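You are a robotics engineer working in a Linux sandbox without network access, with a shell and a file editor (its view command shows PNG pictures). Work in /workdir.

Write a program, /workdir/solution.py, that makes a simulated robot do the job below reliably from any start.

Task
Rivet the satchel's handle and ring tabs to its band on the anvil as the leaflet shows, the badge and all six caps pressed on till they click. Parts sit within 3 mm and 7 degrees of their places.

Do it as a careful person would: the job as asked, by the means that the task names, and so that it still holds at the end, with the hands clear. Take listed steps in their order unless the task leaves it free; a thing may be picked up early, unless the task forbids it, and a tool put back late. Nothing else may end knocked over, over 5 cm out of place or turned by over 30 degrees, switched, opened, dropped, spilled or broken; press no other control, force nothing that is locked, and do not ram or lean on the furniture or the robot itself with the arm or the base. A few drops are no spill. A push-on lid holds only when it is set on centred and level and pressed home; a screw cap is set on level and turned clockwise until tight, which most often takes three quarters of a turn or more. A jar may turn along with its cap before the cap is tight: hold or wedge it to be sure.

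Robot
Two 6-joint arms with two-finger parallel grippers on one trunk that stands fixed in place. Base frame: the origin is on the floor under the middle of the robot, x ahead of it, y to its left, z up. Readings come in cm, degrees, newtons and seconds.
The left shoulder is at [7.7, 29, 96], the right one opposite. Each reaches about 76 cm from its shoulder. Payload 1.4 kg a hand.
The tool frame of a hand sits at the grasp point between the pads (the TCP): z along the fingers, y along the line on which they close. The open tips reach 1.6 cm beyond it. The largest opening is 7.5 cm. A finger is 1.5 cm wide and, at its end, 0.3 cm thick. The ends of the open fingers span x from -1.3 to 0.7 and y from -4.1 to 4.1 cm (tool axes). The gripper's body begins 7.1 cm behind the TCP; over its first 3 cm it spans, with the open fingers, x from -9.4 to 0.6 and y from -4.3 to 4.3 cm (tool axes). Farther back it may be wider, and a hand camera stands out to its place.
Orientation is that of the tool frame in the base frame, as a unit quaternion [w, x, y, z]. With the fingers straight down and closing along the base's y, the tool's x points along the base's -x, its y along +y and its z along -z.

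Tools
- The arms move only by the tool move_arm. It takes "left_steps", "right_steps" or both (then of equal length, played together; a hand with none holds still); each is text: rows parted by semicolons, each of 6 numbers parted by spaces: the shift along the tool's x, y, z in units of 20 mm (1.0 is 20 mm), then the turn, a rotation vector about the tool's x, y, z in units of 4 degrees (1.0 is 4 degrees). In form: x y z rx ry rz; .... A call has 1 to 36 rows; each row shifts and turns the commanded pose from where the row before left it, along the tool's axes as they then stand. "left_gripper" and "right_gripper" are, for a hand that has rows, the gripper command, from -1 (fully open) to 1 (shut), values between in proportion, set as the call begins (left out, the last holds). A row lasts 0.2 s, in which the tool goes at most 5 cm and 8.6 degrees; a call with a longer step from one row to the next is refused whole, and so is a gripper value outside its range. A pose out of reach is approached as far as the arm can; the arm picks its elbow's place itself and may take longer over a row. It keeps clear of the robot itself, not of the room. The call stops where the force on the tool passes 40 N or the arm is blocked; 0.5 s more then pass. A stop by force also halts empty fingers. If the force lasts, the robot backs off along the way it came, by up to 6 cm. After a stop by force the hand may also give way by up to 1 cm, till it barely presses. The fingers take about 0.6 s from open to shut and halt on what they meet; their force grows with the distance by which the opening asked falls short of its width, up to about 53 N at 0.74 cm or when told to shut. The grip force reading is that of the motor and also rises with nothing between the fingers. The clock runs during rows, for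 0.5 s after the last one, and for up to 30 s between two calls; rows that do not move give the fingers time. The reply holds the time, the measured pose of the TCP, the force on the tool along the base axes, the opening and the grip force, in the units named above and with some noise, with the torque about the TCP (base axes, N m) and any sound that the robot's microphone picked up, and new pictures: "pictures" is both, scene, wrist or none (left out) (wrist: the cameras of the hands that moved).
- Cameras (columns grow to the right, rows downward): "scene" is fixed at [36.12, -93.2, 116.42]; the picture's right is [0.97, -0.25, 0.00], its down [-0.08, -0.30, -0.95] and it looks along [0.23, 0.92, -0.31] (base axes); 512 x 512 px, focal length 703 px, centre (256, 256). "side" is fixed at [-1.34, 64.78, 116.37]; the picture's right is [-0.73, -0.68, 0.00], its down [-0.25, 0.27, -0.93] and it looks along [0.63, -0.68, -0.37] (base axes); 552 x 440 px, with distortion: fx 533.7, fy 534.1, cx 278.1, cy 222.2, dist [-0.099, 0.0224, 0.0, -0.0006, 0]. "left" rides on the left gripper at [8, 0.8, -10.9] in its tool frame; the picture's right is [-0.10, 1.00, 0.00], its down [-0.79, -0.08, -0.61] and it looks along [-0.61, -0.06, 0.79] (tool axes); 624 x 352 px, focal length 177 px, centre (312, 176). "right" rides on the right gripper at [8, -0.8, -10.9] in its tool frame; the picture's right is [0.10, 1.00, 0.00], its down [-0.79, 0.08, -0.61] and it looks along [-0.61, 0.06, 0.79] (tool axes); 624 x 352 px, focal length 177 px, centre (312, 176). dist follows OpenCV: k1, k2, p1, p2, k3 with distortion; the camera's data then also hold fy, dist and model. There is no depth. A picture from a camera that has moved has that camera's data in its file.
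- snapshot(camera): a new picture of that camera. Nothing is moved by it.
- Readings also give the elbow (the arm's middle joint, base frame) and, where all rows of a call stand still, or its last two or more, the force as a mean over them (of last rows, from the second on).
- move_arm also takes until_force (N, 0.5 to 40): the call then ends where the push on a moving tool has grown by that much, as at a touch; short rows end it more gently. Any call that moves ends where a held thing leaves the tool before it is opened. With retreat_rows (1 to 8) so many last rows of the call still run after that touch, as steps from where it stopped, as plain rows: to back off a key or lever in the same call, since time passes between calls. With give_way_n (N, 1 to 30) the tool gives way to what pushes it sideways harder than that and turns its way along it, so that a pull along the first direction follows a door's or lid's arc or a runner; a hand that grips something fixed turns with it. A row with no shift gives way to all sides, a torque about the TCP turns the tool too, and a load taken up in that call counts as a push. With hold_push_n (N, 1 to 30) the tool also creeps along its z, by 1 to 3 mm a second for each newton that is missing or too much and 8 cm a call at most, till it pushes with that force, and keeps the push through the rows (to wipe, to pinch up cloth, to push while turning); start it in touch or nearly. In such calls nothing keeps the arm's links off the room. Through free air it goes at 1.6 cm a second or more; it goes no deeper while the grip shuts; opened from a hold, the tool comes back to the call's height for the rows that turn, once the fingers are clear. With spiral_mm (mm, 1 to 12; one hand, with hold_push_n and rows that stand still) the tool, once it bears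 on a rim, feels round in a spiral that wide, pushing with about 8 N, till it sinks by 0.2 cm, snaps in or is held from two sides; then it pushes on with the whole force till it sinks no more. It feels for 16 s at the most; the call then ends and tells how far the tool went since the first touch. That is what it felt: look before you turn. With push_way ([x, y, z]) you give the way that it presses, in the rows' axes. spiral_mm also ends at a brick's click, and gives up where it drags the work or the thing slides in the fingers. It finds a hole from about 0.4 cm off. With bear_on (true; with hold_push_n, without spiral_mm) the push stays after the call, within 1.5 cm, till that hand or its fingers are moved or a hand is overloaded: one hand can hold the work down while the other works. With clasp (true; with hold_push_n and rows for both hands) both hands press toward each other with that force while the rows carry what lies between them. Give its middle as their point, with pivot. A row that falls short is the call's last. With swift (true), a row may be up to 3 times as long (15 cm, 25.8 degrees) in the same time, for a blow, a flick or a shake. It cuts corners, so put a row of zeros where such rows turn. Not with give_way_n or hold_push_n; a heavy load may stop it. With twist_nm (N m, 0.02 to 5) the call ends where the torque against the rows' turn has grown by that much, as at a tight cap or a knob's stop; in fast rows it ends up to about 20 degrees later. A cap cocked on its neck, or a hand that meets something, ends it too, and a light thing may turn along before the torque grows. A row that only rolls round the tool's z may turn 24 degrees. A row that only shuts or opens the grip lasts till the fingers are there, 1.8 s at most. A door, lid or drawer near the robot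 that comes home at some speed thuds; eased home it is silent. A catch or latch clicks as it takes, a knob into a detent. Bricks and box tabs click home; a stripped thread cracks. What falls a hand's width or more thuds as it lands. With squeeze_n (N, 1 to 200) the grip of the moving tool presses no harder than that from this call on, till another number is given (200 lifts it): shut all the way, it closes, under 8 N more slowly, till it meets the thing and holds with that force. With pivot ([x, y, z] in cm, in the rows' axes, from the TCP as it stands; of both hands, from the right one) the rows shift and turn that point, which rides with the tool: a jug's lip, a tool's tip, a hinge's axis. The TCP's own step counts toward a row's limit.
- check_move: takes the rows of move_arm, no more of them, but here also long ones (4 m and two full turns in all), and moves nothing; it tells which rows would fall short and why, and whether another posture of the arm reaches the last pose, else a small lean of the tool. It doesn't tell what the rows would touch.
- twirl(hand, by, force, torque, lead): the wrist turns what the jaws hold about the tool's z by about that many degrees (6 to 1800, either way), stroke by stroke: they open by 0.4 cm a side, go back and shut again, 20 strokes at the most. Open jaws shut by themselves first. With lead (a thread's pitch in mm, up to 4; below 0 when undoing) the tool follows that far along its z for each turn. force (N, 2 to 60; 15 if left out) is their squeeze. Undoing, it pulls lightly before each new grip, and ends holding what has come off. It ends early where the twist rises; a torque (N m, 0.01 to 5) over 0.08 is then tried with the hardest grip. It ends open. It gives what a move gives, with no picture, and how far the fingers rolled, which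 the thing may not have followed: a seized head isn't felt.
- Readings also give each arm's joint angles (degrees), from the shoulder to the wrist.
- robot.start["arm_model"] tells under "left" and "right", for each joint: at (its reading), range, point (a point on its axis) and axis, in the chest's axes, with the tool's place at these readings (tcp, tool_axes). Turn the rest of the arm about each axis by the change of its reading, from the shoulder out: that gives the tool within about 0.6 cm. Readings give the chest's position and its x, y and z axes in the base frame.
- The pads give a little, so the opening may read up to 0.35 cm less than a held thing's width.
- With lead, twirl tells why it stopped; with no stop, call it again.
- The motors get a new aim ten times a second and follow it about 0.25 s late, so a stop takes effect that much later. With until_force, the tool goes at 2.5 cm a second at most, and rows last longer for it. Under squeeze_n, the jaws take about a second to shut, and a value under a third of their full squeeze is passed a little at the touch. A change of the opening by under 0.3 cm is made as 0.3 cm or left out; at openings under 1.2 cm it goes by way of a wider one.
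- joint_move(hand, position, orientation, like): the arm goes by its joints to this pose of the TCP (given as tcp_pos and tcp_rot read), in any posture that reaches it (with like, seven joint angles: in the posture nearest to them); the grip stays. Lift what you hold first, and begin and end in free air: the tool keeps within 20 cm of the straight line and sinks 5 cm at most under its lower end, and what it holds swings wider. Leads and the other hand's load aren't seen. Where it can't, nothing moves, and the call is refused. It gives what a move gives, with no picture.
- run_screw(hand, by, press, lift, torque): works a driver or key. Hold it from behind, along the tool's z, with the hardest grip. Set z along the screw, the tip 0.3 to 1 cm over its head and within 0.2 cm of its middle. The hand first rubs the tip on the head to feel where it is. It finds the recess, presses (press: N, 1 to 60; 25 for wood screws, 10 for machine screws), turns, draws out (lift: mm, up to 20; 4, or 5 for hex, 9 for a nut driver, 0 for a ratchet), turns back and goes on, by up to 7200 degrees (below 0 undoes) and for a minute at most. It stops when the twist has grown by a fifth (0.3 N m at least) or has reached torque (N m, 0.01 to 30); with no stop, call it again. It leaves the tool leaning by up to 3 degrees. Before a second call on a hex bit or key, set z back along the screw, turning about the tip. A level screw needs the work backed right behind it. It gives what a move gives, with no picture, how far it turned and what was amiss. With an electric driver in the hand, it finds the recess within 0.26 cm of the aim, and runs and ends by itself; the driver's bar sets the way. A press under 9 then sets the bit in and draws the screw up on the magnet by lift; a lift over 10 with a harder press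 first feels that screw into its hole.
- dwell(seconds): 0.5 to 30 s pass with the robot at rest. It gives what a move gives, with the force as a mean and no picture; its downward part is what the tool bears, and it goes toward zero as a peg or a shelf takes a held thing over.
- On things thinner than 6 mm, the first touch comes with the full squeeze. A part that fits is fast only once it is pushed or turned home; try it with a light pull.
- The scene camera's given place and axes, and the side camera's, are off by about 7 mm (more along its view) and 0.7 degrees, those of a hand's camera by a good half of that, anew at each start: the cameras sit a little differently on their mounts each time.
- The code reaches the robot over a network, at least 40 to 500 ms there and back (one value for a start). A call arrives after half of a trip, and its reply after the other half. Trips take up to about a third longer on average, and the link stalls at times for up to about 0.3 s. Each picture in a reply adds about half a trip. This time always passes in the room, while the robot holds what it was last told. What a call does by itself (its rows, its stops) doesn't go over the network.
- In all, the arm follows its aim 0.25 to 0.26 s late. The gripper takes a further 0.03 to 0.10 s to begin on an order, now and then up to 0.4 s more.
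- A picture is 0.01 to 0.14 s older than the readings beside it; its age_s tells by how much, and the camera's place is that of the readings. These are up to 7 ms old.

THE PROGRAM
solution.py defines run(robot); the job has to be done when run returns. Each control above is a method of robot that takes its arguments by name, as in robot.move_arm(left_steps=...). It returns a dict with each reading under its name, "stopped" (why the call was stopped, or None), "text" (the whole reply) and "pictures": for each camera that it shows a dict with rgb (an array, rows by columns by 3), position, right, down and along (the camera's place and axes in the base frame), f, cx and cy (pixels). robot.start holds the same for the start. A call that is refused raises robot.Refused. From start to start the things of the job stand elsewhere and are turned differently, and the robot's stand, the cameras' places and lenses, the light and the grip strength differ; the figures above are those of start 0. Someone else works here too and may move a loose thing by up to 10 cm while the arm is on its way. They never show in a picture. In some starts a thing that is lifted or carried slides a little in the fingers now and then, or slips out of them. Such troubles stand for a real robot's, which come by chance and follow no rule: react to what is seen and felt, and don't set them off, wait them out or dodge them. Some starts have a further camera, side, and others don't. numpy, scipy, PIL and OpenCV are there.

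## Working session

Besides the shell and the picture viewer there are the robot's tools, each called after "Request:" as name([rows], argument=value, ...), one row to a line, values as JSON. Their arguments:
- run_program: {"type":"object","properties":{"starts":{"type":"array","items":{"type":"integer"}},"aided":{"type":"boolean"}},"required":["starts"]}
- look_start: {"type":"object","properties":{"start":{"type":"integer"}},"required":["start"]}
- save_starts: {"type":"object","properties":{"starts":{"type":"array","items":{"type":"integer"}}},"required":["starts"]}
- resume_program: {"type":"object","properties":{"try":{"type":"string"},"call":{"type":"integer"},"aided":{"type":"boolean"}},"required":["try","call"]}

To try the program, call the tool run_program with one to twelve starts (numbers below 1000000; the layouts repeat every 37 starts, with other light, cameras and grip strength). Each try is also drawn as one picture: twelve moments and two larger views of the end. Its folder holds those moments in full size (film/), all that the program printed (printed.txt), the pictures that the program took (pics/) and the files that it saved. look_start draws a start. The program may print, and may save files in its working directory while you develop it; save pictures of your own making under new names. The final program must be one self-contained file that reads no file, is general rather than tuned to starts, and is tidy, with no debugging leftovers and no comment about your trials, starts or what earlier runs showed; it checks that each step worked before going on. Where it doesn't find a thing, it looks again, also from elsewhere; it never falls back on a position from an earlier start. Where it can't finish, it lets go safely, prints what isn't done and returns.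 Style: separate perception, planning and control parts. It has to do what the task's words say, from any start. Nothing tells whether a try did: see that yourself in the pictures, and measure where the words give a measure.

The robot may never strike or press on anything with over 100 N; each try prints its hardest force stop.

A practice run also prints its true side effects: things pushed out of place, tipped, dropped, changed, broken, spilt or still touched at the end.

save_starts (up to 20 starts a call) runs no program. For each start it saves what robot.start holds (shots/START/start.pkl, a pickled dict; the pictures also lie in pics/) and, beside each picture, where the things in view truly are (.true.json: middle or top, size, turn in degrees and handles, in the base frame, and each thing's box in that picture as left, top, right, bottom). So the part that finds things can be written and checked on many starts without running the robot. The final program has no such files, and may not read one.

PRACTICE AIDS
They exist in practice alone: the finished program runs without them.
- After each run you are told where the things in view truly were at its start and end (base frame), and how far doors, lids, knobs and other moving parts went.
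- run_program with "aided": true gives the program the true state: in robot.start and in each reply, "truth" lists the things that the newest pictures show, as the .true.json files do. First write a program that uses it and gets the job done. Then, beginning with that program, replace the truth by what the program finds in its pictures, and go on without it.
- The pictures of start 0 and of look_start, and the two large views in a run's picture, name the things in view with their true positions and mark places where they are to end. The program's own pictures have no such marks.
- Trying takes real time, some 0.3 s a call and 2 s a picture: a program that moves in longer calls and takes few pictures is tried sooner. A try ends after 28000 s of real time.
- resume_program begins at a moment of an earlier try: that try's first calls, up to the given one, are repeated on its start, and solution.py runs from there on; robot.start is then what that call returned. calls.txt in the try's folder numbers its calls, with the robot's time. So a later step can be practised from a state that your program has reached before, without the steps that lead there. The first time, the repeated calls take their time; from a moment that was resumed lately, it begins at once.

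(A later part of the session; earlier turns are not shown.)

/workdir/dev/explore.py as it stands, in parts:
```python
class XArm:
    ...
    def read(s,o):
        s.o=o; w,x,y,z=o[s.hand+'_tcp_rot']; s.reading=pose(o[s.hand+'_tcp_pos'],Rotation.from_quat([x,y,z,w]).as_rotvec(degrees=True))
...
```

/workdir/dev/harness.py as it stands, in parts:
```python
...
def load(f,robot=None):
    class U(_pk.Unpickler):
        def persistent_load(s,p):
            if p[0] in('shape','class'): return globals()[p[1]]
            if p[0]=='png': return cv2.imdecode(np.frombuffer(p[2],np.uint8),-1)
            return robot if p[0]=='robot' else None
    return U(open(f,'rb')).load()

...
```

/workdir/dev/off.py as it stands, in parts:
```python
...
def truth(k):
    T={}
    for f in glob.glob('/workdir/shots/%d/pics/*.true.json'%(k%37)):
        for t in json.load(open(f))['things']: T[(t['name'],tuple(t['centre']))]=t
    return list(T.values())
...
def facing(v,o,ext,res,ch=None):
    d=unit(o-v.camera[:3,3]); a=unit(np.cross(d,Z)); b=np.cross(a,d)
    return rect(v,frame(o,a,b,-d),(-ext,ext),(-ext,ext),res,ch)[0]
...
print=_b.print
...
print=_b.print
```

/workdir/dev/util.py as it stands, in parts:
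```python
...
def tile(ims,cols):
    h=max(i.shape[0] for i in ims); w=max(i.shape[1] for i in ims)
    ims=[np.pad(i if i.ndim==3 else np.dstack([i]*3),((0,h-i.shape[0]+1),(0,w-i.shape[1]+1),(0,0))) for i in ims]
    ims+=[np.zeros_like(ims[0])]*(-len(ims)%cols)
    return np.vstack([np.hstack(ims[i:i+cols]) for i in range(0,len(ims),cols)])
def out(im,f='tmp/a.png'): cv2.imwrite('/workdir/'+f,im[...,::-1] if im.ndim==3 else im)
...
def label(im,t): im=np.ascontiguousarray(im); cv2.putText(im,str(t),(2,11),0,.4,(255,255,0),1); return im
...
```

```bash
cd /workdir && cat dev/harness.py dev/dbg.py; grep -n -E "EXAMINED|rivets|STOCK|stock|TROUBLE|PLAN|RELAY" runs/052_start69/dev.txt | cut -c1-330 | head -70
```

```text
# ---- dev harness ----
import pickle as _pk, os as _os, time as _time, traceback as _tb, glob as _glob
np.set_printoptions(precision=2,suppress=True,linewidth=200)
LIMIT=1400
class Recorder:
    def __init__(s, robot, n0=0):
        s.r = robot; s.start = robot.start; s.Refused = robot.Refused; s.n=n0
    def __getattr__(s, name):
        if name.startswith('__'): raise AttributeError(name)
        f = getattr(s.r, name)
        def call(**k):
            s.n+=1
            if s.n==LIMIT: raise RuntimeError('call limit')
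            o = f(**k)
            with open('log.txt','a') as g: _b.print('##',s.n,name,{a:b for a,b in k.items() if 'steps' not in a},'\n'+o['text'],file=g)
            for l in o['text'].split('\n'):
                if l.startswith('heard'): print('    HEARD',l,'call',s.n)
            return o
        return call
def _shapes(): return {k:v for k,v in globals().items() if isinstance(v,Shape) and k.isupper()}
class _P(_pk.Pickler):
    def persistent_id(s,o):
        if isinstance(o,Shape):
            for k,v in _shapes().items():
                if v is o: return ('shape',k)
        if isinstance(o,type) and globals().get(o.__name__) is o and o.__module__==Eye.__module__: return ('class',o.__name__)
        if isinstance(o,Recorder): return ('robot',)
        if isinstance(o,np.ndarray) and o.shape[:2]==(352,624):
            if o.dtype!=np.uint8: return ('none',)
            return ('png',id(o),cv2.imencode('.png',o)[1].tobytes())
        if isinstance(o,np.ndarray) and o.size>300000: return ('none',)
def dump(obj,f): _P(open(f,'wb')).dump(obj)
def load(f,robot=None):
    class U(_pk.Unpickler):
        def persistent_load(s,p):
            if p[0] in('shape','class'): return globals()[p[1]]
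            if p[0]=='png': return cv2.imdecode(np.frombuffer(p[2],np.uint8),-1)
            return robot if p[0]=='robot' else None
    return U(open(f,'rb')).load()

def resume(robot,f):
    robot=Recorder(robot); S=load('/workdir/runs/'+f,robot); robot.n=S['n']; return robot,S
def reaching(arm,place,tilt,roll=0): return pointing(place,heading(np.asarray(place)-arm.kinematics.base),tilt)@pose(turn=roll*Z)
def tips(F,x=0.0,h=0.0): return F@pose((-x,0,-(FINGER_END-h)))
def said(a): return [l for l in a.reply['text'].split('\n') if not l.startswith(('left','right','chest','time','stops so')) or 'reach' in l]
import builtins as _b
def dprint(*a,**k):
    with open('dev.txt','a') as f: _b.print(*a,file=f,**k)

def keep(view,hands):
    VV[:]=[view]; _os.makedirs('v',exist_ok=True)
    dump(dict(v=view,sc=hands.scene,held=hands.held,truth=hands.arm.reply.get('truth')),'v/%04d.pkl'%hands.arm.robot.n)
cv2.setNumThreads(1)
print=dprint; VV=[]
T0=_time.time()
_TN={'post':'rivet post','cap':'rivet cap','strip':'stiffening strip','band':'leather band','handle':'leather handle','ring tab':'ring tab','badge':'oval badge'}
def _truth(a,b,near):
    L=[t for t in a.reply.get('truth',[]) if t['name']==_TN[b.shape.name]]
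    return min(L,key=lambda t:norm(np.array(t['centre'])-near)) if L else None
def TR(a,b):
    P=b.pose if b.holder is None else a.fingers@b.pose; t=_truth(a,b,P[:3,3])
    return t and 'T %s y%d t%d'%(t['centre'],t['yaw'],t['tilt'])
def terr(a,b,v):
    P=outer_frame(v,b); m=apply(P,b.shape.middle); t=_truth(a,b,m)
    return t and 'T-est %s t%d/%d'%(np.array(t['centre'])-m,t['tilt'],tilt_of(P))
def describe(p): return '%s %s t%d %.2f'%(p[1].shape.name,p[1].place.round(1),tilt_of(p[1].pose),p[0])
def plan_text(b,t):
    G=t.start@t.grasp.fingers; E=t.goal@t.grasp.fingers
    return '%s %s->%s %s cost %.1f tilt %.0f->%.0f az %.0f->%.0f at %s'%(b.shape.name,b.place.round(1),t.goal[:3,3].round(1),t.eye.hand,t.cost,angle_between(G[:3,2],-Z),angle_between(E[:3,2],-Z),wrap(heading(G[:3,1])-90),wrap(heading(E[:3,1])-90),t.grasp.point_in_part.round(1))
def stock(job):
    print('STOCK',*['%s(%.1f,%.1f,%.1f%s)'%(b.shape.name,*b.place,' t%d'%tilt_of(b.pose) if tilt_of(b.pose)>5 else '') for b in job.scene.loose])

def DEV_TURN(job,slot):
    if not _os.path.exists('/workdir/tmp/TURN'): return
    tab=slot.part; home=slot.home(job.scene,tab.pose)
    try:
        measure_swivel(tab,home,job.look_at([slot]),job.scene.bodies()); print('DEVTURN before',twist_between(home,tab.pose),TR(job.hands.arm,tab))
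        g=[x for x in grasps_of(TAB) if (x.width<1)==(slot.along>0)]
        t=job.hands.first_possible(job.planner.transfers(tab.pose,[home@pose(turn=16*Z)],g,job.scene.standing(tab)))
        print('PLAN devturn',plan_text(tab,t)); job.hands.swivel(tab,t)
    except Exception: print(_tb.format_exc())
12:rivets ['cap [ 56.3 -20.9  75.2] t0 0.97', 'cap [39.3  8.9 74. ] t0 0.97', 'cap [39.3 -3.7 74. ] t0 0.94', 'cap [35.   4.1 74.4] t90 0.94', 'post [ 49.5 -21.7  75.2] t0 0.88', 'post [59.4 -7.4 73.9] t0 0.87', 'post [53.7  4.3 74.8] t0 0.85', 'cap [54.2 -2.9 74.7] t0 0.82', 'post [69.1 -1.1 73.9] t0 0.82', 'post [49.2 -7.7 74.
13:EXAMINED cap [ 56.3 -20.9  75.2] t0 0.97 -> cap [ 56.3 -20.9  75.2] t0 0.98 3 None call 62
14:EXAMINED cap [39.3  8.9 74. ] t0 0.97 -> cap [39.3  9.  74. ] t0 0.99 3 None call 69
15:EXAMINED cap [39.3 -3.7 74. ] t0 0.94 -> cap [39.2 -3.7 74. ] t0 0.99 3 None call 75
16:EXAMINED cap [35.   4.1 74.4] t90 0.94 -> cap [35.4  4.2 74. ] t0 0.99 3 None call 82
17:EXAMINED cap [54.2 -2.9 74.7] t0 0.82 -> post [54.2 -3.4 75.3] t105 0.42 3 None call 88
18:EXAMINED post [49.2 -7.7 74. ] t0 0.79 -> post [49.2 -7.7 73.9] t0 0.98 3 None call 95
19:EXAMINED post [65.4  9.4 74.1] t0 0.50 -> post [65.7  8.9 74. ] t0 0.45 3 None call 102
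20:rivets []
22:STOCK band(42.3,32.2,76.0) strip(42.3,38.9,76.0) handle(58.6,9.6,74.0) badge(45.5,7.0,75.4) ring tab(34.0,21.7,74.0) post(49.5,-21.6,75.2) post(59.4,-7.2,73.9) post(53.7,4.4,74.8) post(69.0,-1.1,73.9) cap(56.4,-20.8,75.2) cap(39.3,8.9,74.0) cap(39.3,-3.6,74.0) cap(35.4,4.3,74.0) post(49.2,-7.6,73.9)
24:rivets []
25:rivets ['post [48.7 -6.2 74.8] t0 0.85', 'cap [ 57.4 -24.   74.6] t90 0.63']
26:EXAMINED cap [ 57.4 -24.   74.6] t90 0.63 -> post [ 57.8 -24.7  74. ] t0 0.01 3 None call 121
27:rivets []
28:rivets ['cap [53.2 12.8 75.3] t90 0.96', 'cap [54.  -4.5 75. ] t179 0.93', 'post [ 63.2 -14.7  73.9] t0 0.61']
29:EXAMINED cap [53.2 12.8 75.3] t90 0.96 -> cap [53.8 12.4 75.4] t90 0.36 3 None call 134
30:EXAMINED cap [54.  -4.5 75. ] t179 0.93 -> cap [54.3 -2.3 74.8] t89 0.60 4 None call 144
31:rivets ['post [ 63.2 -14.7  73.9] t0 0.61']
32:EXAMINED post [ 49.5 -21.6  75.2] t0 0.88 -> post [ 49.6 -21.5  75.2] t0 0.97 3 None call 152
33:EXAMINED post [59.4 -7.2 73.9] t0 0.87 -> post [59.4 -7.3 74. ] t0 0.93 3 None call 158
34:EXAMINED post [53.7  4.4 74.8] t0 0.85 -> cap [53.4  4.8 75.4] t90 0.46 3 None call 165
35:EXAMINED post [69.  -1.1 73.9] t0 0.82 -> post [69. -1. 74.] t0 0.76 3 None call 173
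36:EXAMINED post [48.7 -6.2 74.8] t0 0.85 -> cap [48.6 -7.1 74.8] t0 0.25 3 None call 180
37:EXAMINED post [ 63.2 -14.7  73.9] t0 0.61 -> post [ 63.1 -14.6  73.9] t0 0.91 3 None call 186
38:rivets []
39:rivets ['post [ 48.9 -10.4  74.5] t106 0.48']
40:EXAMINED post [ 48.9 -10.4  74.5] t106 0.48 -> post [ 49.6 -11.   74. ] t0 0.08 3 None call 200
41:rivets []
42:rivets []
43:rivets ['cap [ 57.4 -26.6  74. ] t0 0.72', 'post [32.7 21.2 74. ] t0 0.54']
44:EXAMINED cap [ 57.4 -26.6  74. ] t0 0.72 -> cap [ 57.  -26.   74.6] t90 0.11 3 None call 221
45:EXAMINED post [32.7 21.2 74. ] t0 0.54 -> post [33.2 21.4 74. ] t0 0.16 3 None call 228
46:rivets []
47:rivets []
48:rivets []
49:rivets []
50:rivets []
51:rivets []
53:STOCK band(42.3,32.2,76.0) strip(42.3,38.9,76.0) handle(58.6,9.6,74.0) badge(45.5,7.0,75.4) ring tab(34.0,21.7,74.0) cap(56.4,-20.8,75.2) cap(39.3,8.9,74.0) cap(39.3,-3.6,74.0) cap(35.4,4.3,74.0) post(49.2,-7.6,73.9) ring tab(67.3,9.1,74.0) post(49.6,-21.5,75.2) post(59.4,-7.3,74.0) post(69.0,-1.0,74.0) post(63.1,-14.6,73.9) 
54:PLAN post at 12.1 cm from  post [49.2 -7.6 73.9]->[51.7 21.2 76.4] left cost 1.0 tilt 30->30 az -45->45 at [ 0.2 -0.2  1.1]
68:PLAN post at 9.6 cm from t post [59.4 -7.3 74. ]->[51.8 18.7 76.4] left cost 3.0 tilt 45->45 az -30->60 at [ 0.3 -0.2  1.2]
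82:PLAN post at 7.5 cm from t post [ 49.6 -21.5  75.2]->[51.8 16.6 76.4] right cost 3.1 tilt 45->45 az -60->45 at [ 0.2 -0.3  1.2]
119:PLAN post at -12.1 cm from post [ 63.1 -14.6  73.9]->[51.9 -3.  76.4] right cost 1.1 tilt 35->35 az 15->-15 at [0.3 0.1 1.2]
137:PLAN post at -9.6 cm from  post [69. -1. 74.]->[51.8 -0.5 76.4] right cost 11.0 tilt 50->50 az 30->90 at [0.3 0.2 1.3]
151:PLAN post at -7.5 cm from  post [65.9  8.8 74. ]->[51.8  1.6 76.4] left cost 12.1 tilt 45->45 az -45->15 at [ 0.3 -0.3  1.2]
236:TROUBLE the post does not go into its place call 471
239:EXAMINED post [35.8 11.  74. ] t0 9.00 -> cap [36.5 11.8 74.6] t89 0.47 3 None call 492
240:rivets ['post [ 59.  -27.   74.5] t105 0.52']
241:EXAMINED post [ 59.  -27.   74.5] t105 0.52 -> post [ 59.5 -27.3  74. ] t0 0.00 3 None call 506
242:rivets []
243:rivets ['post [61.2 22.2 74. ] t0 0.68']
244:EXAMINED post [61.2 22.2 74. ] t0 0.68 -> post [61.2 22.2 74. ] t0 0.04 3 None call 519
245:rivets []
246:rivets ['cap [35.7  8.9 74.6] t89 0.45']
247:EXAMINED cap [35.7  8.9 74.6] t89 0.45 -> cap [35.5  9.  74.9] t179 0.34 3 None call 533
248:rivets []
249:rivets []
250:rivets []
251:rivets []
252:rivets []
253:rivets ['cap [53.5 12.9 74.8] t0 0.94']
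254:EXAMINED cap [53.5 12.9 74.8] t0 0.94 -> cap [53.9 12.5 75.3] t90 0.40 4 None call 577
255:rivets []
256:rivets []
257:rivets []
259:STOCK band(42.3,32.2,76.0) strip(42.3,38.9,76.0) handle(58.6,9.6,74.0) badge(45.5,7.0,75.4) ring tab(34.0,21.7,74.0) cap(56.4,-20.8,75.2) cap(39.3,8.9,74.0) cap(39.3,-3.6,74.0) cap(35.4,4.3,74.0) ring tab(67.3,9.1,74.0) cap(54.3,-2.3,74.8 t89) cap(53.4,4.8,75.4 t90)
264:rivets []
265:rivets ['cap [53.2 12.8 75.3] t90 0.75']
266:EXAMINED cap [53.2 12.8 75.3] t90 0.75 -> cap [54.  12.5 75.3] t90 0.42 4 None call 634
267:rivets []
```

```bash
cd /workdir && cat > tmp/t1.py <<'E'
exec(open('/workdir/dev/off.py').read())
for k in (30,32,33,34,36):
    print('==',k)
    for t in truth(k):
        if t['name'] in ('rivet post','rivet cap') or 'anvil' in t['name']: print(t['name'],t['centre'],t.get('size'),t['yaw'],t['tilt'])
E
python3 tmp/t1.py; ls runs/052_start69/v | head -80 | tr '\n' ' '
```

```text
== 30
rivet post [34.9, 18.9, 74.8] [1.1, 1.1, 1.6] 109.0 0
rivet post [25.3, 8.3, 74.8] [1.1, 1.1, 1.6] 178.0 0
rivet post [25.5, -6.7, 74.8] [1.1, 1.1, 1.6] 41.0 0
rivet post [40.4, 12.8, 75.6] [1.1, 1.1, 1.6] 73.0 0
rivet post [59.1, 6.9, 74.8] [1.1, 1.1, 1.6] 89.0 0
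rivet post [41.8, -10.1, 76.0] [1.1, 1.1, 1.6] -127.0 0
rivet cap [58.6, -12.4, 74.5] [1.2, 1.2, 1.0] 48.0 0
rivet cap [34.3, -3.5, 74.5] [1.2, 1.2, 1.0] 101.0 0
rivet cap [29.0, -6.7, 74.5] [1.2, 1.2, 1.0] 174.0 0
rivet cap [29.7, 5.4, 74.5] [1.2, 1.2, 1.0] -51.0 0
rivet cap [24.2, -17.5, 74.5] [1.2, 1.2, 1.0] -50.0 0
== 32
rivet post [54.4, 4.3, 75.6] [1.1, 1.1, 1.6] 58.0 0
rivet post [63.7, -14.7, 74.8] [1.1, 1.1, 1.6] 146.0 0
rivet post [60.0, -7.3, 74.8] [1.1, 1.1, 1.6] 23.0 0
rivet post [69.6, -1.2, 74.8] [1.1, 1.1, 1.6] -127.0 0
rivet post [50.1, -21.5, 76.0] [1.1, 1.1, 1.6] -89.0 0
rivet post [49.9, -7.6, 74.8] [1.1, 1.1, 1.6] -44.0 0
rivet cap [56.9, -20.7, 75.7] [1.2, 1.2, 1.0] -35.0 0
rivet cap [40.0, -3.6, 74.5] [1.2, 1.2, 1.0] 28.0 0
rivet cap [54.8, -2.9, 75.3] [1.2, 1.2, 1.0] 175.0 0
rivet cap [36.2, 4.2, 74.5] [1.2, 1.2, 1.0] -167.0 0
rivet cap [54.2, 12.7, 75.3] [1.2, 1.2, 1.0] -77.0 0
== 33
rivet post [22.4, 7.1, 74.8] [1.1, 1.1, 1.6] -104.0 0
rivet post [53.2, -25.2, 74.8] [1.1, 1.1, 1.6] 16.0 0
rivet post [48.8, -22.7, 74.8] [1.1, 1.1, 1.6] -144.0 0
rivet post [57.3, -19.7, 74.8] [1.1, 1.1, 1.6] -160.0 0
rivet post [28.4, -8.4, 74.8] [1.1, 1.1, 1.6] -74.0 0
rivet cap [28.6, 1.2, 74.5] [1.2, 1.2, 1.0] -118.0 0
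rivet cap [30.3, -12.5, 74.5] [1.2, 1.2, 1.0] 173.0 0
rivet cap [26.1, -4.7, 74.5] [1.2, 1.2, 1.0] -113.0 0
rivet cap [26.1, -21.9, 74.5] [1.2, 1.2, 1.0] 174.0 0
rivet cap [54.3, -8.8, 74.5] [1.2, 1.2, 1.0] -123.0 0
rivet cap [36.4, -0.1, 74.5] [1.2, 1.2, 1.0] 42.0 0
== 34
rivet post [33.8, -38.4, 74.8] [1.1, 1.1, 1.6] -156.0 0
rivet post [24.5, -22.9, 74.8] [1.1, 1.1, 1.6] 89.0 0
rivet post [32.1, -13.8, 74.8] [1.1, 1.1, 1.6] -54.0 0
rivet post [43.2, -6.0, 74.8] [1.1, 1.1, 1.6] -113.0 0
rivet post [35.8, -7.2, 75.6] [1.1, 1.1, 1.6] 159.0 0
rivet post [19.6, -17.2, 74.8] [1.1, 1.1, 1.6] 25.0 0
rivet cap [22.2, -8.0, 74.5] [1.2, 1.2, 1.0] 32.0 0
rivet cap [31.2, -9.2, 74.5] [1.2, 1.2, 1.0] -49.0 0
rivet cap [21.0, -29.9, 74.5] [1.2, 1.2, 1.0] 78.0 0
rivet cap [30.1, 0.7, 74.5] [1.2, 1.2, 1.0] 167.0 0
rivet cap [35.7, -16.3, 75.3] [1.2, 1.2, 1.0] -73.0 0
== 36
rivet post [53.7, -16.4, 74.8] [1.1, 1.1, 1.6] -141.0 0
rivet post [35.6, 13.4, 74.8] [1.1, 1.1, 1.6] -55.0 0
rivet post [26.1, 3.5, 74.8] [1.1, 1.1, 1.6] -44.0 0
rivet post [42.6, -14.0, 76.0] [1.1, 1.1, 1.6] -4.0 0
rivet post [48.8, -21.2, 74.8] [1.1, 1.1, 1.6] 156.0 0
rivet cap [49.7, 6.2, 74.5] [1.2, 1.2, 1.0] -118.0 0
rivet cap [51.5, -0.7, 74.5] [1.2, 1.2, 1.0] -21.0 0
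rivet cap [61.4, -12.7, 74.5] [1.2, 1.2, 1.0] -174.0 0
rivet cap [25.2, -19.8, 74.5] [1.2, 1.2, 1.0] 117.0 0
rivet cap [35.0, -6.6, 74.5] [1.2, 1.2, 1.0] -84.0 0
rivet cap [52.5, -7.7, 74.5] [1.2, 1.2, 1.0] -35.0 0
0024.pkl 0027.pkl 0029.pkl 0031.pkl 0033.pkl 0035.pkl 0037.pkl 0039.pkl 0041.pkl 0043.pkl 0045.pkl 0048.pkl 0050.pkl 0052.pkl 0054.pkl 0056.pkl 0058.pkl 0060.pkl 0062.pkl 0064.pkl 0066.pkl 0069.pkl 0071.pkl 0073.pkl 0075.pkl 0077.pkl 0079.pkl 0082.pkl 0084.pkl 0086.pkl 0088.pkl 0090.pkl 0093.pkl 0095.pkl 0098.pkl 0100.pkl 0102.pkl 0104.pkl 0106.pkl 0108.pkl 0110.pkl 0112.pkl 0114.pkl 0117.pkl 0119.pkl 0121.pkl 0124.pkl 0126.pkl 0128.pkl 0130.pkl 0132.pkl 0134.pkl 0136.pkl 0139.pkl 0141.pkl 0144.pkl 0147.pkl 0149.pkl 0152.pkl 0154.pkl 0156.pkl 0158.pkl 0160.pkl 0163.pkl 0165.pkl 0168.pkl 0170.pkl 0173.pkl 0175.pkl 0178.pkl 0180.pkl 0182.pkl 0184.pkl 0186.pkl 0188.pkl 0191.pkl 0193.pkl 0195.pkl 0198.pkl 0200.pkl 
```

```bash
cd /workdir && cat > tmp/e1.py <<'E'
# views of an examine: RUN call x y z
exec(open('/workdir/dev/off.py').read())
ims=[]
args=sys.argv[1:]
for a in args:
    run,call,x,y,z=a.split(':'); p=np.array([x,y,z],float)
    fs=[f for f in sorted(glob.glob('/workdir/runs/%s/v/*.pkl'%run)) if int(f[-8:-4])<=int(call)][-3:]
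    for f in fs:
        v=load(f)['v']; ims.append(label(facing(v,p,2.2,0.012),'%s %s'%(run[-2:],f[-8:-4])))
out(tile(ims,3))
E
python3 tmp/e1.py 052_start69:88:54.2:-2.9:75.2 052_start69:165:53.7:4.4:75.3 052_start69:134:53.4:12.6:75.3
```

```text
(no output)
```

```bash
cd /workdir && grep -n "def out" -A6 dev/util.py; ls -la tmp/a.png
```

```text
13:def out(im,f='tmp/a.png'): cv2.imwrite('/workdir/'+f,im[...,::-1] if im.ndim==3 else im)
14-def u8(a,lo=0,hi=1): return np.clip((a-lo)/(hi-lo)*255,0,255).astype(np.uint8)
15-def zoom(im,s): return cv2.resize(im,None,fx=s,fy=s,interpolation=cv2.INTER_CUBIC)
16-def label(im,t): im=np.ascontiguousarray(im); cv2.putText(im,str(t),(2,11),0,.4,(255,255,0),1); return im
17-def pic(d,n,h):
18-    k=sum(1 for l in open('/workdir/runs/%s/log.txt'%d) if l.startswith('## ') and 'pictures' in l and int(l.split()[1])<=n)
19-    F=sorted(glob.glob('/workdir/runs/%s/pics/*.png'%d)); F=[f for f in F if '/000_' not in f]
-rw-r--r-- 1 agent agent 800364 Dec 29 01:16 tmp/a.png
```

View /workdir/tmp/a.png

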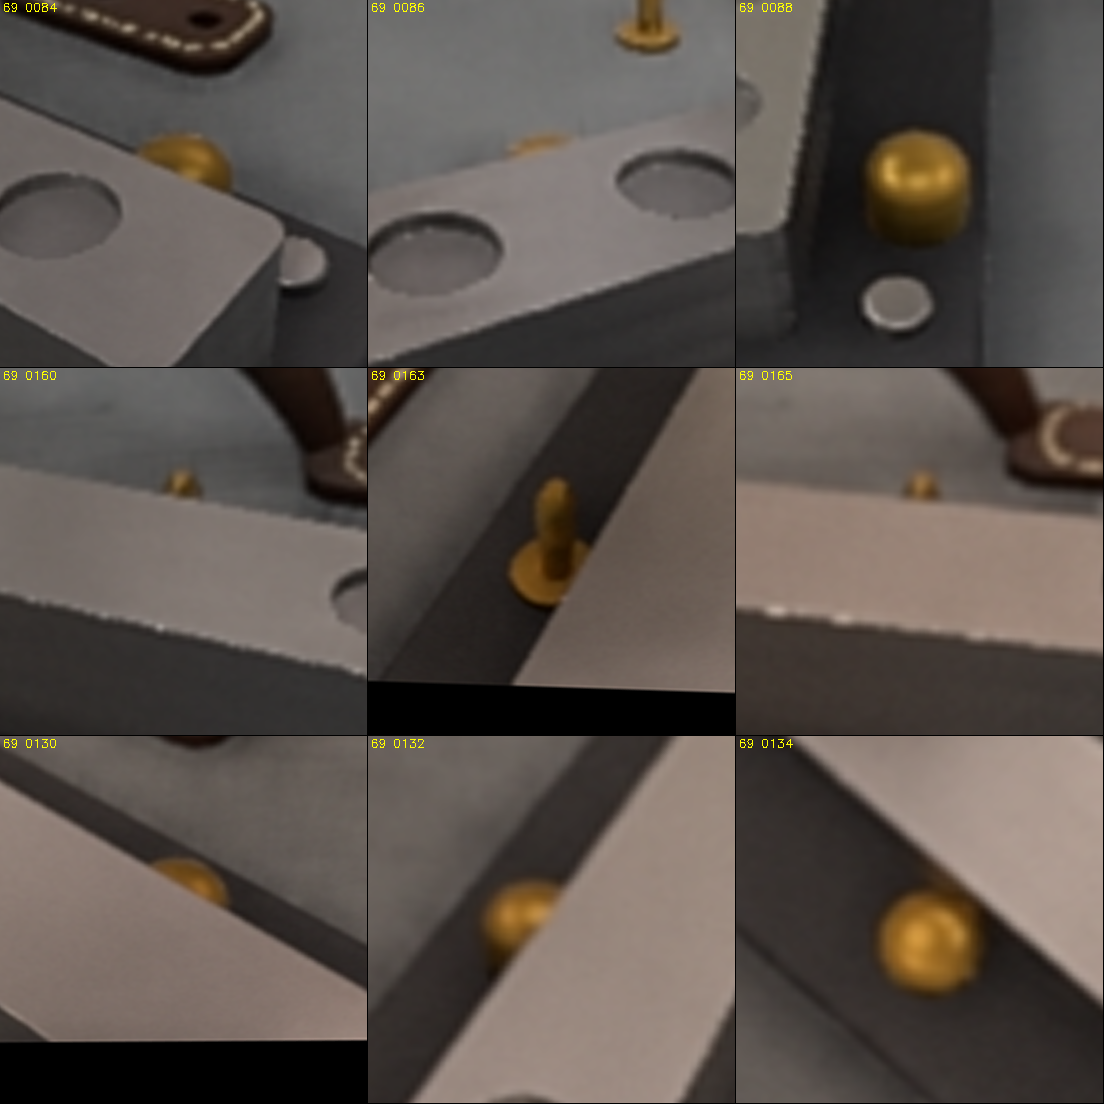

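```bash
cd /workdir && grep -n -E "EXAMINED|rivets \['|STOCK|TROUBLE|PLAN|RELAY|LOST|Stopped| shut w" runs/052_start71/dev.txt | cut -c1-420 | head -90
```

```text
9:rivets ['cap [ 36.6 -29.3  75.2] t0 0.96', 'cap [ 35.  -16.3  74.8] t0 0.96', 'cap [21.3 -7.9 74. ] t0 0.95', 'cap [29.3  0.8 73.9] t0 0.94', 'cap [ 20.2 -30.1  74. ] t0 0.93', 'post [ 31.3 -13.7  74. ] t0 0.92', 'cap [30.4 -9.1 74. ] t0 0.91', 'post [35.  -7.2 74.8] t0 0.90', 'post [ 18.6 -17.2  74. ] t0 0.89', 'post [ 33.1 -38.7  74. ] t0 0.87', 'post [ 23.6 -23.   74. ] t0 0.85', 'post [42.5 -5.9 74. ] t0 0.72']
10:EXAMINED cap [ 36.6 -29.3  75.2] t0 0.96 -> cap [ 36.6 -29.3  75.2] t0 0.99 3 None call 62
11:EXAMINED cap [ 35.  -16.3  74.8] t0 0.96 -> cap [ 35.  -16.3  74.8] t0 0.76 3 None call 69
12:EXAMINED cap [21.3 -7.9 74. ] t0 0.95 -> cap [21.3 -7.9 74. ] t0 0.96 3 None call 75
13:EXAMINED cap [29.3  0.8 73.9] t0 0.94 -> cap [29.3  0.8 73.9] t0 0.94 4 None call 84
14:EXAMINED cap [ 20.2 -30.1  74. ] t0 0.93 -> post [ 20.2 -30.   74. ] t0 0.98 3 None call 91
15:EXAMINED cap [30.4 -9.1 74. ] t0 0.91 -> cap [30.4 -9.1 74. ] t0 0.94 3 None call 99
16:EXAMINED post [42.5 -5.9 74. ] t0 0.72 -> post [42.5 -5.8 74. ] t0 0.90 3 None call 106
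18:EXAMINED post [ 31.3 -13.7  74. ] t0 0.92 -> post [ 31.3 -13.7  74. ] t0 0.94 3 None call 113
19:EXAMINED post [35.  -7.2 74.8] t0 0.90 -> post [35.  -7.1 74.8] t0 0.51 3 None call 120
20:EXAMINED post [ 18.6 -17.2  74. ] t0 0.89 -> post [ 18.6 -17.2  74. ] t0 0.94 3 None call 128
21:EXAMINED post [ 33.1 -38.7  74. ] t0 0.87 -> post [ 33.1 -38.6  74. ] t0 0.95 3 None call 136
22:EXAMINED post [ 23.6 -23.   74. ] t0 0.85 -> post [ 23.6 -23.   74. ] t0 0.92 3 None call 142
25:STOCK band(33.6,18.5,76.0) strip(35.4,25.0,76.0) handle(51.4,-17.6,74.0) badge(24.8,-13.9,75.4) ring tab(44.5,-9.6,74.0) ring tab(49.3,-3.1,74.0) cap(36.6,-29.3,75.2) cap(35.0,-16.3,74.8) cap(21.4,-7.9,74.0) cap(29.4,0.8,73.9) post(20.1,-30.0,74.0) cap(30.5,-9.1,74.0) post(42.5,-5.9,74.0) post(31.4,-13.8,74.0) post(18.7,-17.2,74.0) post(33.0,-38.7,74.0) post(23.7,-23.0,74.0)
27:rivets ['post [49.5 -1.2 74. ] t0 0.51']
28:EXAMINED post [49.5 -1.2 74. ] t0 0.51 -> cap [48.4 -0.6 74.6] t90 0.39 3 None call 160
39:STOCK band(33.6,18.5,76.0) strip(35.4,25.0,76.0) handle(51.4,-17.6,74.0) badge(24.8,-13.9,75.4) ring tab(44.5,-9.6,74.0) ring tab(49.3,-3.1,74.0) cap(36.6,-29.3,75.2) cap(35.0,-16.3,74.8) cap(21.4,-7.9,74.0) cap(29.4,0.8,73.9) post(20.1,-30.0,74.0) cap(30.5,-9.1,74.0) post(42.5,-5.9,74.0) post(31.4,-13.8,74.0) post(18.7,-17.2,74.0) post(33.0,-38.7,74.0) post(23.7,-23.0,74.0)
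40:RELAY cap [ 35.  -16.3  74.8]->[26.8  8.  74. ] right cost 9.3 tilt 20->20 az 0->60 at [-0.4  0.   0.3] tilt 0 -> 0
45: shut w 1.10 of 1.14 []
50:EXAMINED cap [26.9  8.1 74. ] t0 9.00 -> cap [26.8  8.  73.9] t0 0.89 4 None call 264
51:PLAN post at 12.1 cm from  post [42.5 -5.9 74. ]->[36.8  6.1 76.4] right cost 0.1 tilt 15->15 az 105->45 at [-0.1  0.3  0.9]
56: shut w 0.29 of 0.36 []
60:TROUBLE the right arm was stopped on its way call 274
61:LOST post 0.0 [41.78 -5.01 86.05] [] None
62:TROUBLE a post is not where it should be call 275
63:rivets ['post [43.1 -5.9 74. ] t0 0.89', 'post [ 32.7 -13.8  74.8] t0 0.51']
64:EXAMINED post [43.1 -5.9 74. ] t0 0.89 -> post [43.  -5.9 74. ] t0 0.88 3 None call 290
65:EXAMINED post [ 32.7 -13.8  74.8] t0 0.51 -> post [ 31.4 -13.8  74.7] t0 0.52 3 None call 296
69:rivets ['post [35.  -7.1 74.8] t0 0.89', 'post [49.5 -1.2 74. ] t0 0.53']
70:EXAMINED post [35.  -7.1 74.8] t0 0.89 -> cap [34.9 -7.4 75.4] t89 0.42 3 None call 323
71:rivets ['post [49.5 -1.2 74. ] t0 0.53']
72:EXAMINED post [49.5 -1.2 74. ] t0 0.53 -> post [48.9 -1.  74. ] t0 0.40 3 None call 330
81:STOCK band(33.6,18.5,76.0) strip(35.4,25.0,76.0) handle(51.4,-17.6,74.0) badge(24.8,-13.9,75.4) ring tab(44.5,-9.6,74.0) ring tab(49.3,-3.1,74.0) cap(36.6,-29.3,75.2) cap(21.4,-7.9,74.0) cap(29.4,0.8,73.9) post(20.1,-30.0,74.0) cap(30.5,-9.1,74.0) post(31.4,-13.8,74.0) post(18.7,-17.2,74.0) post(33.0,-38.7,74.0) post(23.7,-23.0,74.0) cap(26.8,8.0,73.9) post(43.0,-5.9,74.0) cap(34.9,-7.4,75.4 t89)
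82:RELAY cap [34.9 -7.4 75.4]->[28.8 12.  74.6] left cost 19.7 tilt 9->9 az -169->9 at [0.4 0.  0.5] tilt 90 -> 90
86:TROUBLE there is no room for the fingers at the cap call 389
87:PLAN post at 12.1 cm from  post [43.  -5.9 74. ]->[36.8  6.1 76.4] right cost 0.1 tilt 15->15 az 105->45 at [-0.1  0.3  0.9]
92: shut w 0.32 of 0.36 []
101:PLAN post at 9.6 cm from t post [ 31.4 -13.8  74. ]->[36.8  3.6 76.4] right cost 0.0 tilt 5->5 az 75->-45 at [0.1 0.3 0.8]
106: shut w 0.29 of 0.36 []
115:PLAN post at 7.5 cm from t post [ 33.  -38.7  74. ]->[36.8  1.5 76.4] right cost 0.0 tilt 5->5 az -15->135 at [ 0.3 -0.1  0.8]
120: shut w 0.32 of 0.36 []
156:PLAN post at -12.1 cm from post [ 23.7 -23.   74. ]->[ 36.8 -18.1  76.4] right cost 0.5 tilt 15->15 az 15->105 at [0.  0.  0.9]
161: shut w 0.32 of 0.36 []
170:PLAN post at -9.6 cm from  post [ 20.1 -30.   74. ]->[ 36.8 -15.6  76.4] right cost 1.7 tilt 20->20 az -0->90 at [0.  0.  0.9]
176: shut w 0.00 of 0.36 []
178:TROUBLE a post is not where it should be call 506
179:rivets ['post [ 20.1 -30.1  74. ] t0 0.98']
181:STOCK band(33.6,18.5,76.0) strip(35.4,24.6,76.0) handle(51.4,-17.6,74.0) badge(24.8,-13.9,75.4) ring tab(44.5,-9.6,74.0) ring tab(49.3,-3.1,74.0) cap(36.6,-29.3,75.2) cap(21.4,-7.9,74.0) cap(29.4,0.8,73.9) cap(30.5,-9.1,74.0) post(18.7,-17.2,74.0) cap(26.8,8.0,73.9) cap(35.5,-7.3,75.3 t89) post(20.1,-30.1,74.0)
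186:PLAN post at -9.6 cm from  post [ 20.1 -30.1  74. ]->[ 36.8 -15.6  76.4] right cost 2.3 tilt 20->20 az 30->120 at [0.  0.  0.9]
192: shut w 0.00 of 0.36 []
194:TROUBLE a post is not where it should be call 533
195:rivets ['post [ 20.1 -30.1  74. ] t0 0.98']
197:STOCK band(33.6,18.5,76.0) strip(35.4,24.6,76.0) handle(51.4,-17.6,74.0) badge(24.8,-13.9,75.4) ring tab(44.5,-9.6,74.0) ring tab(49.3,-3.1,74.0) cap(36.6,-29.3,75.2) cap(21.4,-7.9,74.0) cap(29.4,0.8,73.9) cap(30.5,-9.1,74.0) post(18.7,-17.2,74.0) cap(26.8,8.0,73.9) cap(35.5,-7.3,75.3 t89) post(20.1,-30.1,74.0)
202:PLAN post at -9.6 cm from  post [ 20.1 -30.1  74. ]->[ 36.8 -15.6  76.4] right cost 2.4 tilt 20->20 az -30->75 at [0.  0.  0.9]
208: shut w 0.00 of 0.36 []
210:TROUBLE a post is not where it should be call 560
211:rivets ['post [ 20.1 -30.   74. ] t0 0.98']
213:STOCK band(33.6,18.5,76.0) strip(35.4,24.6,76.0) handle(51.4,-17.6,74.0) badge(24.8,-13.9,75.4) ring tab(44.5,-9.6,74.0) ring tab(49.3,-3.1,74.0) cap(36.6,-29.3,75.2) cap(21.4,-7.9,74.0) cap(29.4,0.8,73.9) cap(30.5,-9.1,74.0) post(18.7,-17.2,74.0) cap(26.8,8.0,73.9) cap(35.5,-7.3,75.3 t89) post(20.1,-30.0,74.0)
218:PLAN post at -9.6 cm from  post [ 18.7 -17.2  74. ]->[ 36.8 -15.6  76.4] right cost 3.9 tilt 20->20 az -0->90 at [0.  0.  0.9]
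223: shut w 0.32 of 0.36 []
232:PLAN post at -7.5 cm from  post [ 20.1 -30.   74. ]->[ 36.8 -13.5  76.4] right cost 5.8 tilt 20->20 az 0->-30 at [0.  0.  0.9]
238: shut w 0.00 of 0.36 []
240:TROUBLE a post is not where it should be call 606
241:rivets ['post [ 20.  -30.2  74. ] t0 0.98']
243:STOCK band(33.6,18.5,76.0) strip(35.4,24.6,76.0) handle(51.4,-17.6,74.0) badge(24.8,-13.9,75.4) ring tab(44.5,-9.6,74.0) ring tab(49.3,-3.1,74.0) cap(36.6,-29.3,75.2) cap(21.4,-7.9,74.0) cap(29.4,0.8,73.9) cap(30.5,-9.1,74.0) cap(26.8,8.0,73.9) cap(35.5,-7.3,75.3 t89) post(20.0,-30.2,74.0)
248:PLAN post at -7.5 cm from  post [ 20.  -30.2  74. ]->[ 36.8 -13.5  76.4] right cost 6.4 tilt 20->20 az 30->105 at [0.  0.  0.9]
254: shut w 0.00 of 0.36 []
256:TROUBLE a post is not where it should be call 633
257:rivets ['post [ 20.  -30.3  74. ] t0 0.98']
259:STOCK band(33.6,18.5,76.0) strip(35.4,24.6,76.0) handle(51.4,-17.6,74.0) badge(24.8,-13.9,75.4) ring tab(44.5,-9.6,74.0) ring tab(49.3,-3.1,74.0) cap(36.6,-29.3,75.2) cap(21.4,-7.9,74.0) cap(29.4,0.8,73.9) cap(30.5,-9.1,74.0) cap(26.8,8.0,73.9) cap(35.5,-7.3,75.3 t89) post(20.0,-30.3,74.0)
264:PLAN post at -7.5 cm from  post [ 20.  -30.3  74. ]->[ 36.8 -13.5  76.4] right cost 6.5 tilt 20->20 az -30->-30 at [0.  0.  0.9]
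270: shut w 0.00 of 0.36 []
272:TROUBLE a post is not where it should be call 660
273:rivets ['post [ 20.  -30.2  74. ] t0 0.98']
275:STOCK band(33.6,18.5,76.0) strip(35.4,24.6,76.0) handle(51.4,-17.6,74.0) badge(24.8,-13.9,75.4) ring tab(44.5,-9.6,74.0) ring tab(49.3,-3.1,74.0) cap(36.6,-29.3,75.2) cap(21.4,-7.9,74.0) cap(29.4,0.8,73.9) cap(30.5,-9.1,74.0) cap(26.8,8.0,73.9) cap(35.5,-7.3,75.3 t89) post(20.0,-30.2,74.0)
280:PLAN post at -7.5 cm from  post [ 20.  -30.2  74. ]->[ 36.8 -13.5  76.4] right cost 7.4 tilt 34->34 az -45->105 at [0. 0. 1.]
286: shut w 0.00 of 0.36 []
288:TROUBLE a post is not where it should be call 687
289:rivets ['post [ 20.1 -30.2  74. ] t0 0.98']
291:STOCK band(33.6,18.5,76.0) strip(35.4,24.6,76.0) handle(51.4,-17.6,74.0) badge(24.8,-13.9,75.4) ring tab(44.5,-9.6,74.0) ring tab(49.3,-3.1,74.0) cap(36.6,-29.3,75.2) cap(21.4,-7.9,74.0) cap(29.4,0.8,73.9) cap(30.5,-9.1,74.0) cap(26.8,8.0,73.9) cap(35.5,-7.3,75.3 t89) post(20.1,-30.2,74.0)
296:PLAN post at -7.5 cm from  post [ 20.1 -30.2  74. ]->[ 36.8 -13.5  76.4] right cost 7.8 tilt 5->5 az 15->105 at [0.2 0.  0.8]
302: shut w 0.00 of 0.36 []
304:Stopped: a post is not where it should be.
```

```bash
cd /workdir && grep -n -E "EXAMINED|rivets \['|STOCK|ANVIL|TROUBLE|PLAN|RELAY|LOST|Stopped|DABS|RESULT" runs/052_start70/dev.txt | cut -c1-420 | head -90
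```

```text
9:rivets ['cap [ 25.1 -22.   74.1] t0 0.97', 'cap [ 29.3 -12.5  74. ] t0 0.96', 'cap [53.5 -8.7 73.9] t0 0.96', 'cap [25.1 -4.6 74. ] t0 0.95', 'cap [35.4  0.  73.9] t0 0.95', 'cap [27.5  1.3 74. ] t0 0.93', 'post [43.2 11.6 74.8] t0 0.93', 'post [27.4 -8.4 74. ] t0 0.92', 'post [ 47.9 -22.7  74. ] t0 0.88', 'post [21.3  7.2 74. ] t0 0.81', 'post [ 56.5 -19.6  74. ] t0 0.78', 'post [ 52.4 -25.2  74. ] t0 0.78']
13:EXAMINED cap [ 25.1 -22.   74.1] t0 0.97 -> cap [ 25. -22.  74.] t0 0.98 3 None call 68
14:EXAMINED cap [ 29.3 -12.5  74. ] t0 0.96 -> cap [ 29.2 -12.5  74. ] t0 0.99 3 None call 75
15:EXAMINED cap [53.5 -8.7 73.9] t0 0.96 -> cap [53.4 -8.8 73.9] t0 0.98 3 None call 81
16:EXAMINED cap [25.1 -4.6 74. ] t0 0.95 -> cap [25.1 -4.4 74.1] t0 0.99 3 None call 88
17:EXAMINED cap [35.4  0.  73.9] t0 0.95 -> cap [35.3  0.1 73.9] t0 0.99 3 None call 95
18:EXAMINED cap [27.5  1.3 74. ] t0 0.93 -> cap [27.5  1.3 74. ] t0 0.98 3 None call 101
19:EXAMINED post [ 56.5 -19.6  74. ] t0 0.78 -> post [ 56.3 -19.7  74. ] t0 0.95 3 None call 108
20:EXAMINED post [ 52.4 -25.2  74. ] t0 0.78 -> post [ 52.3 -25.2  74. ] t0 0.95 3 None call 114
21:ANVIL [41.56 -0.91 74.  ] 90.1 call 114 cpu 73 mem ['183404', '166784']
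22:STOCK band(37.6,23.5,76.0) strip(38.4,30.2,76.0) handle(61.7,4.6,74.0) badge(35.1,-12.7,75.4) ring tab(28.1,7.9,74.0) ring tab(35.8,9.5,74.0) post(43.3,11.6,74.8) post(27.4,-8.3,74.0) post(47.9,-22.7,74.0) post(21.3,7.2,74.0) cap(25.1,-21.9,74.0) cap(29.3,-12.5,74.0) cap(53.4,-8.7,73.9) cap(25.1,-4.6,74.1) cap(35.5,0.0,73.9) cap(27.6,1.4,74.0) post(56.4,-19.7,74.0) post(52.3,-25.2,74.0)
23:ANVIL [41.56 -0.91 74.  ] 90.1 call 114 cpu 73 mem ['183404', '166784']
24:STOCK band(37.6,23.5,76.0) strip(38.4,30.2,76.0) handle(61.7,4.6,74.0) badge(35.1,-12.7,75.4) ring tab(28.1,7.9,74.0) ring tab(35.8,9.5,74.0) post(43.3,11.6,74.8) post(27.4,-8.3,74.0) post(47.9,-22.7,74.0) post(21.3,7.2,74.0) cap(25.1,-21.9,74.0) cap(29.3,-12.5,74.0) cap(53.4,-8.7,73.9) cap(25.1,-4.6,74.1) cap(35.5,0.0,73.9) cap(27.6,1.4,74.0) post(56.4,-19.7,74.0) post(52.3,-25.2,74.0)
25:PLAN post at 12.1 cm from  post [27.4 -8.3 74. ]->[41.5 11.2 76.4] left cost 0.0 tilt 5->5 az -45->45 at [ 0.2 -0.2  0.8]
42:  DABS post left [-0.05 -0.03 -0.22] 3
43:PLAN post at 9.6 cm from t post [ 47.9 -22.7  74. ]->[41.5  8.7 76.4] right cost 0.4 tilt 25->25 az -60->30 at [ 0.2 -0.3  1. ]
85:  DABS post right [-0.03  0.01 -0.21] 14
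86:PLAN post at 7.5 cm from t post [ 52.3 -25.2  74. ]->[41.5  6.6 76.4] right cost 0.3 tilt 20->20 az -45->45 at [ 0.2 -0.2  1. ]
128:  DABS post right [-0.03  0.11 -0.22] 14
129: RESULT post at 12.1 cm from  q 0.56 [-0.    0.16  0.07 -0.48  0.89  0.  ] None call 217
130: RESULT post at 9.6 cm from t q 0.66 [-0.    0.14 -0.    1.03 -0.75  0.  ] None call 217
131: RESULT post at 7.5 cm from t q 0.73 [-0.09  0.21  0.06  1.66 -3.69 -0.  ] None call 217
133:PLAN post at -12.1 cm from post [ 56.4 -19.7  74. ]->[ 41.6 -13.   76.4] right cost 0.3 tilt 20->20 az 0->90 at [0.3 0.  1. ]
158:  DABS post right [-0.01 -0.08 -0.22] 7
159:PLAN post at -9.6 cm from  post [21.3  7.2 74. ]->[ 41.6 -10.5  76.4] right cost 0.7 tilt 20->20 az -30->-45 at [0.  0.  0.9]
244:TROUBLE the post does not go into its place call 313
247:EXAMINED post [21.1  7.5 74. ] t0 0.81 -> post [21.   7.4 74. ] t0 0.92 3 None call 335
248: RESULT post at 12.1 cm from  q 0.53 [0.07 0.21 0.1  0.13 2.47 0.  ] None call 342
249: RESULT post at 9.6 cm from t q 0.64 [ 0.05  0.18  0.03  0.73  0.35 -0.  ] None call 342
250: RESULT post at 7.5 cm from t q 0.71 [-0.03  0.22  0.07  0.1  -4.16  0.  ] None call 342
252:PLAN post at -9.6 cm from  post [21.   7.4 74. ]->[ 41.6 -10.5  76.4] right cost 0.7 tilt 20->20 az 0->105 at [0.  0.  0.9]
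324:  DABS post right [ 0.15 -0.03 -0.1 ] 26
325:RELAY post [43.3 11.6 74.8]->[31.6  3.1 74. ] left cost 10.0 tilt 5->5 az -0->-15 at [0.3 0.  1.1] tilt 0 -> 0
329:TROUBLE there is no room for the fingers at the post call 409
330: RESULT post at 12.1 cm from  q 0.75 [ 0.02  0.08 -0.1   1.67 -2.79  0.  ] None call 418
331: RESULT post at 9.6 cm from t q 0.87 [-0.01  0.04 -0.05  1.78 -2.11  0.  ] None call 418
332: RESULT post at 7.5 cm from t q 0.94 [-0.01  0.05 -0.03  1.47 -2.63 -0.  ] None call 418
334:RELAY post [43.1 11.6 74.8]->[31.6  3.1 74. ] left cost 27.0 tilt 5->5 az -0->-15 at [0.3 0.  1.1] tilt 0 -> 0
338:TROUBLE there is no room for the fingers at the post call 424
339: RESULT post at 12.1 cm from  q 0.77 [ 0.02  0.1  -0.1   2.67 -2.85  0.  ] None call 433
340: RESULT post at 9.6 cm from t q 0.85 [-0.02  0.06 -0.03  2.58 -2.    0.  ] None call 433
341: RESULT post at 7.5 cm from t q 0.96 [-0.01  0.07 -0.04  2.54 -3.06  0.  ] None call 433
343:RELAY ring tab [35.8  9.5 74. ]->[31.6 -4.9 74. ] left cost 0.0 tilt 5->5 az -36->-150 at [1.6 0.1 1.7] tilt 0 -> 0
352:TROUBLE no hand gets at a post call 452
353: RESULT post at 12.1 cm from  q 0.77 [ 0.04  0.09 -0.11  2.21 -3.73 -0.  ] None call 460
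354: RESULT post at 9.6 cm from t q 0.88 [-0.01  0.04 -0.05  2.04 -1.63 -0.  ] None call 460
355: RESULT post at 7.5 cm from t q 0.96 [-0.    0.06 -0.04  2.37 -2.73 -0.  ] None call 460
357:TROUBLE no hand gets at a post call 460
358: RESULT post at 12.1 cm from  q 0.80 [ 0.02  0.1  -0.1   2.25 -3.04 -0.  ] None call 468
359: RESULT post at 9.6 cm from t q 0.86 [-0.02  0.03 -0.04  0.98 -1.11 -0.  ] None call 468
360: RESULT post at 7.5 cm from t q 0.98 [ 0.    0.04 -0.05  0.64 -2.53  0.  ] None call 468
362:TROUBLE no hand gets at a post call 468
363: RESULT post at 12.1 cm from  q 0.84 [-0.    0.08 -0.08  2.15 -2.   -0.  ] None call 476
364: RESULT post at 9.6 cm from t q 0.88 [-0.02  0.04 -0.04  1.39 -1.7  -0.  ] None call 476
365: RESULT post at 7.5 cm from t q 0.92 [-0.03  0.06 -0.02  1.3  -2.13  0.  ] None call 476
367:TROUBLE no hand gets at a post call 476
368: RESULT post at 12.1 cm from  q 0.82 [-0.01  0.1  -0.08  2.4  -1.44 -0.  ] None call 484
369: RESULT post at 9.6 cm from t q 0.88 [-0.03  0.04 -0.04  1.26 -1.45  0.  ] None call 484
370: RESULT post at 7.5 cm from t q 0.94 [-0.01  0.06 -0.03  0.85 -2.54  0.  ] None call 484
372:Stopped: no hand gets at a post.
```

```bash
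cd /workdir && python3 tmp/e1.py 052_start71:91:20.2:-30.05:74.45 052_start71:120:35.0:-7.2:75.3 052_start71:520:20.2:-30.05:74.45; sed -n 168,180p runs/052_start71/dev.txt | cut -c1-200
```

```text
   dab [ 0.14 -0.1  -0.19] seen [ 0.15 -0.09 -0.19  0.11 -0.31  0.06] h 76.48 [0.  0.9 4.5]
  DABS post right [ 0.15 -0.09 -0.19] 1
PLAN post at -9.6 cm from  post [ 20.1 -30.   74. ]->[ 36.8 -15.6  76.4] right cost 1.7 tilt 20->20 az -0->90 at [0.  0.  0.9]
  gold 0.98 None
 seen [ 0.01  0.01  0.03  0.   -0.    0.  ] [1.0] None
  belies 16 1.00
 at grasp err [ 0.11 -0.02  0.04  0.14 -0.15 -0.1 ] [ 0.03 -0.09  0.37]
 shut on head 1.07
 shut w 0.00 of 0.36 []
  in hand [ 0.1  -0.05  0.02 -0.01 -0.04 -0.  ] w 0.0 None
TROUBLE a post is not where it should be call 506
rivets ['post [ 20.1 -30.1  74. ] t0 0.98']
ANVIL [36.79 -5.96 74.  ] 90.0 call 514 cpu 199 mem ['238616', '161676']
```

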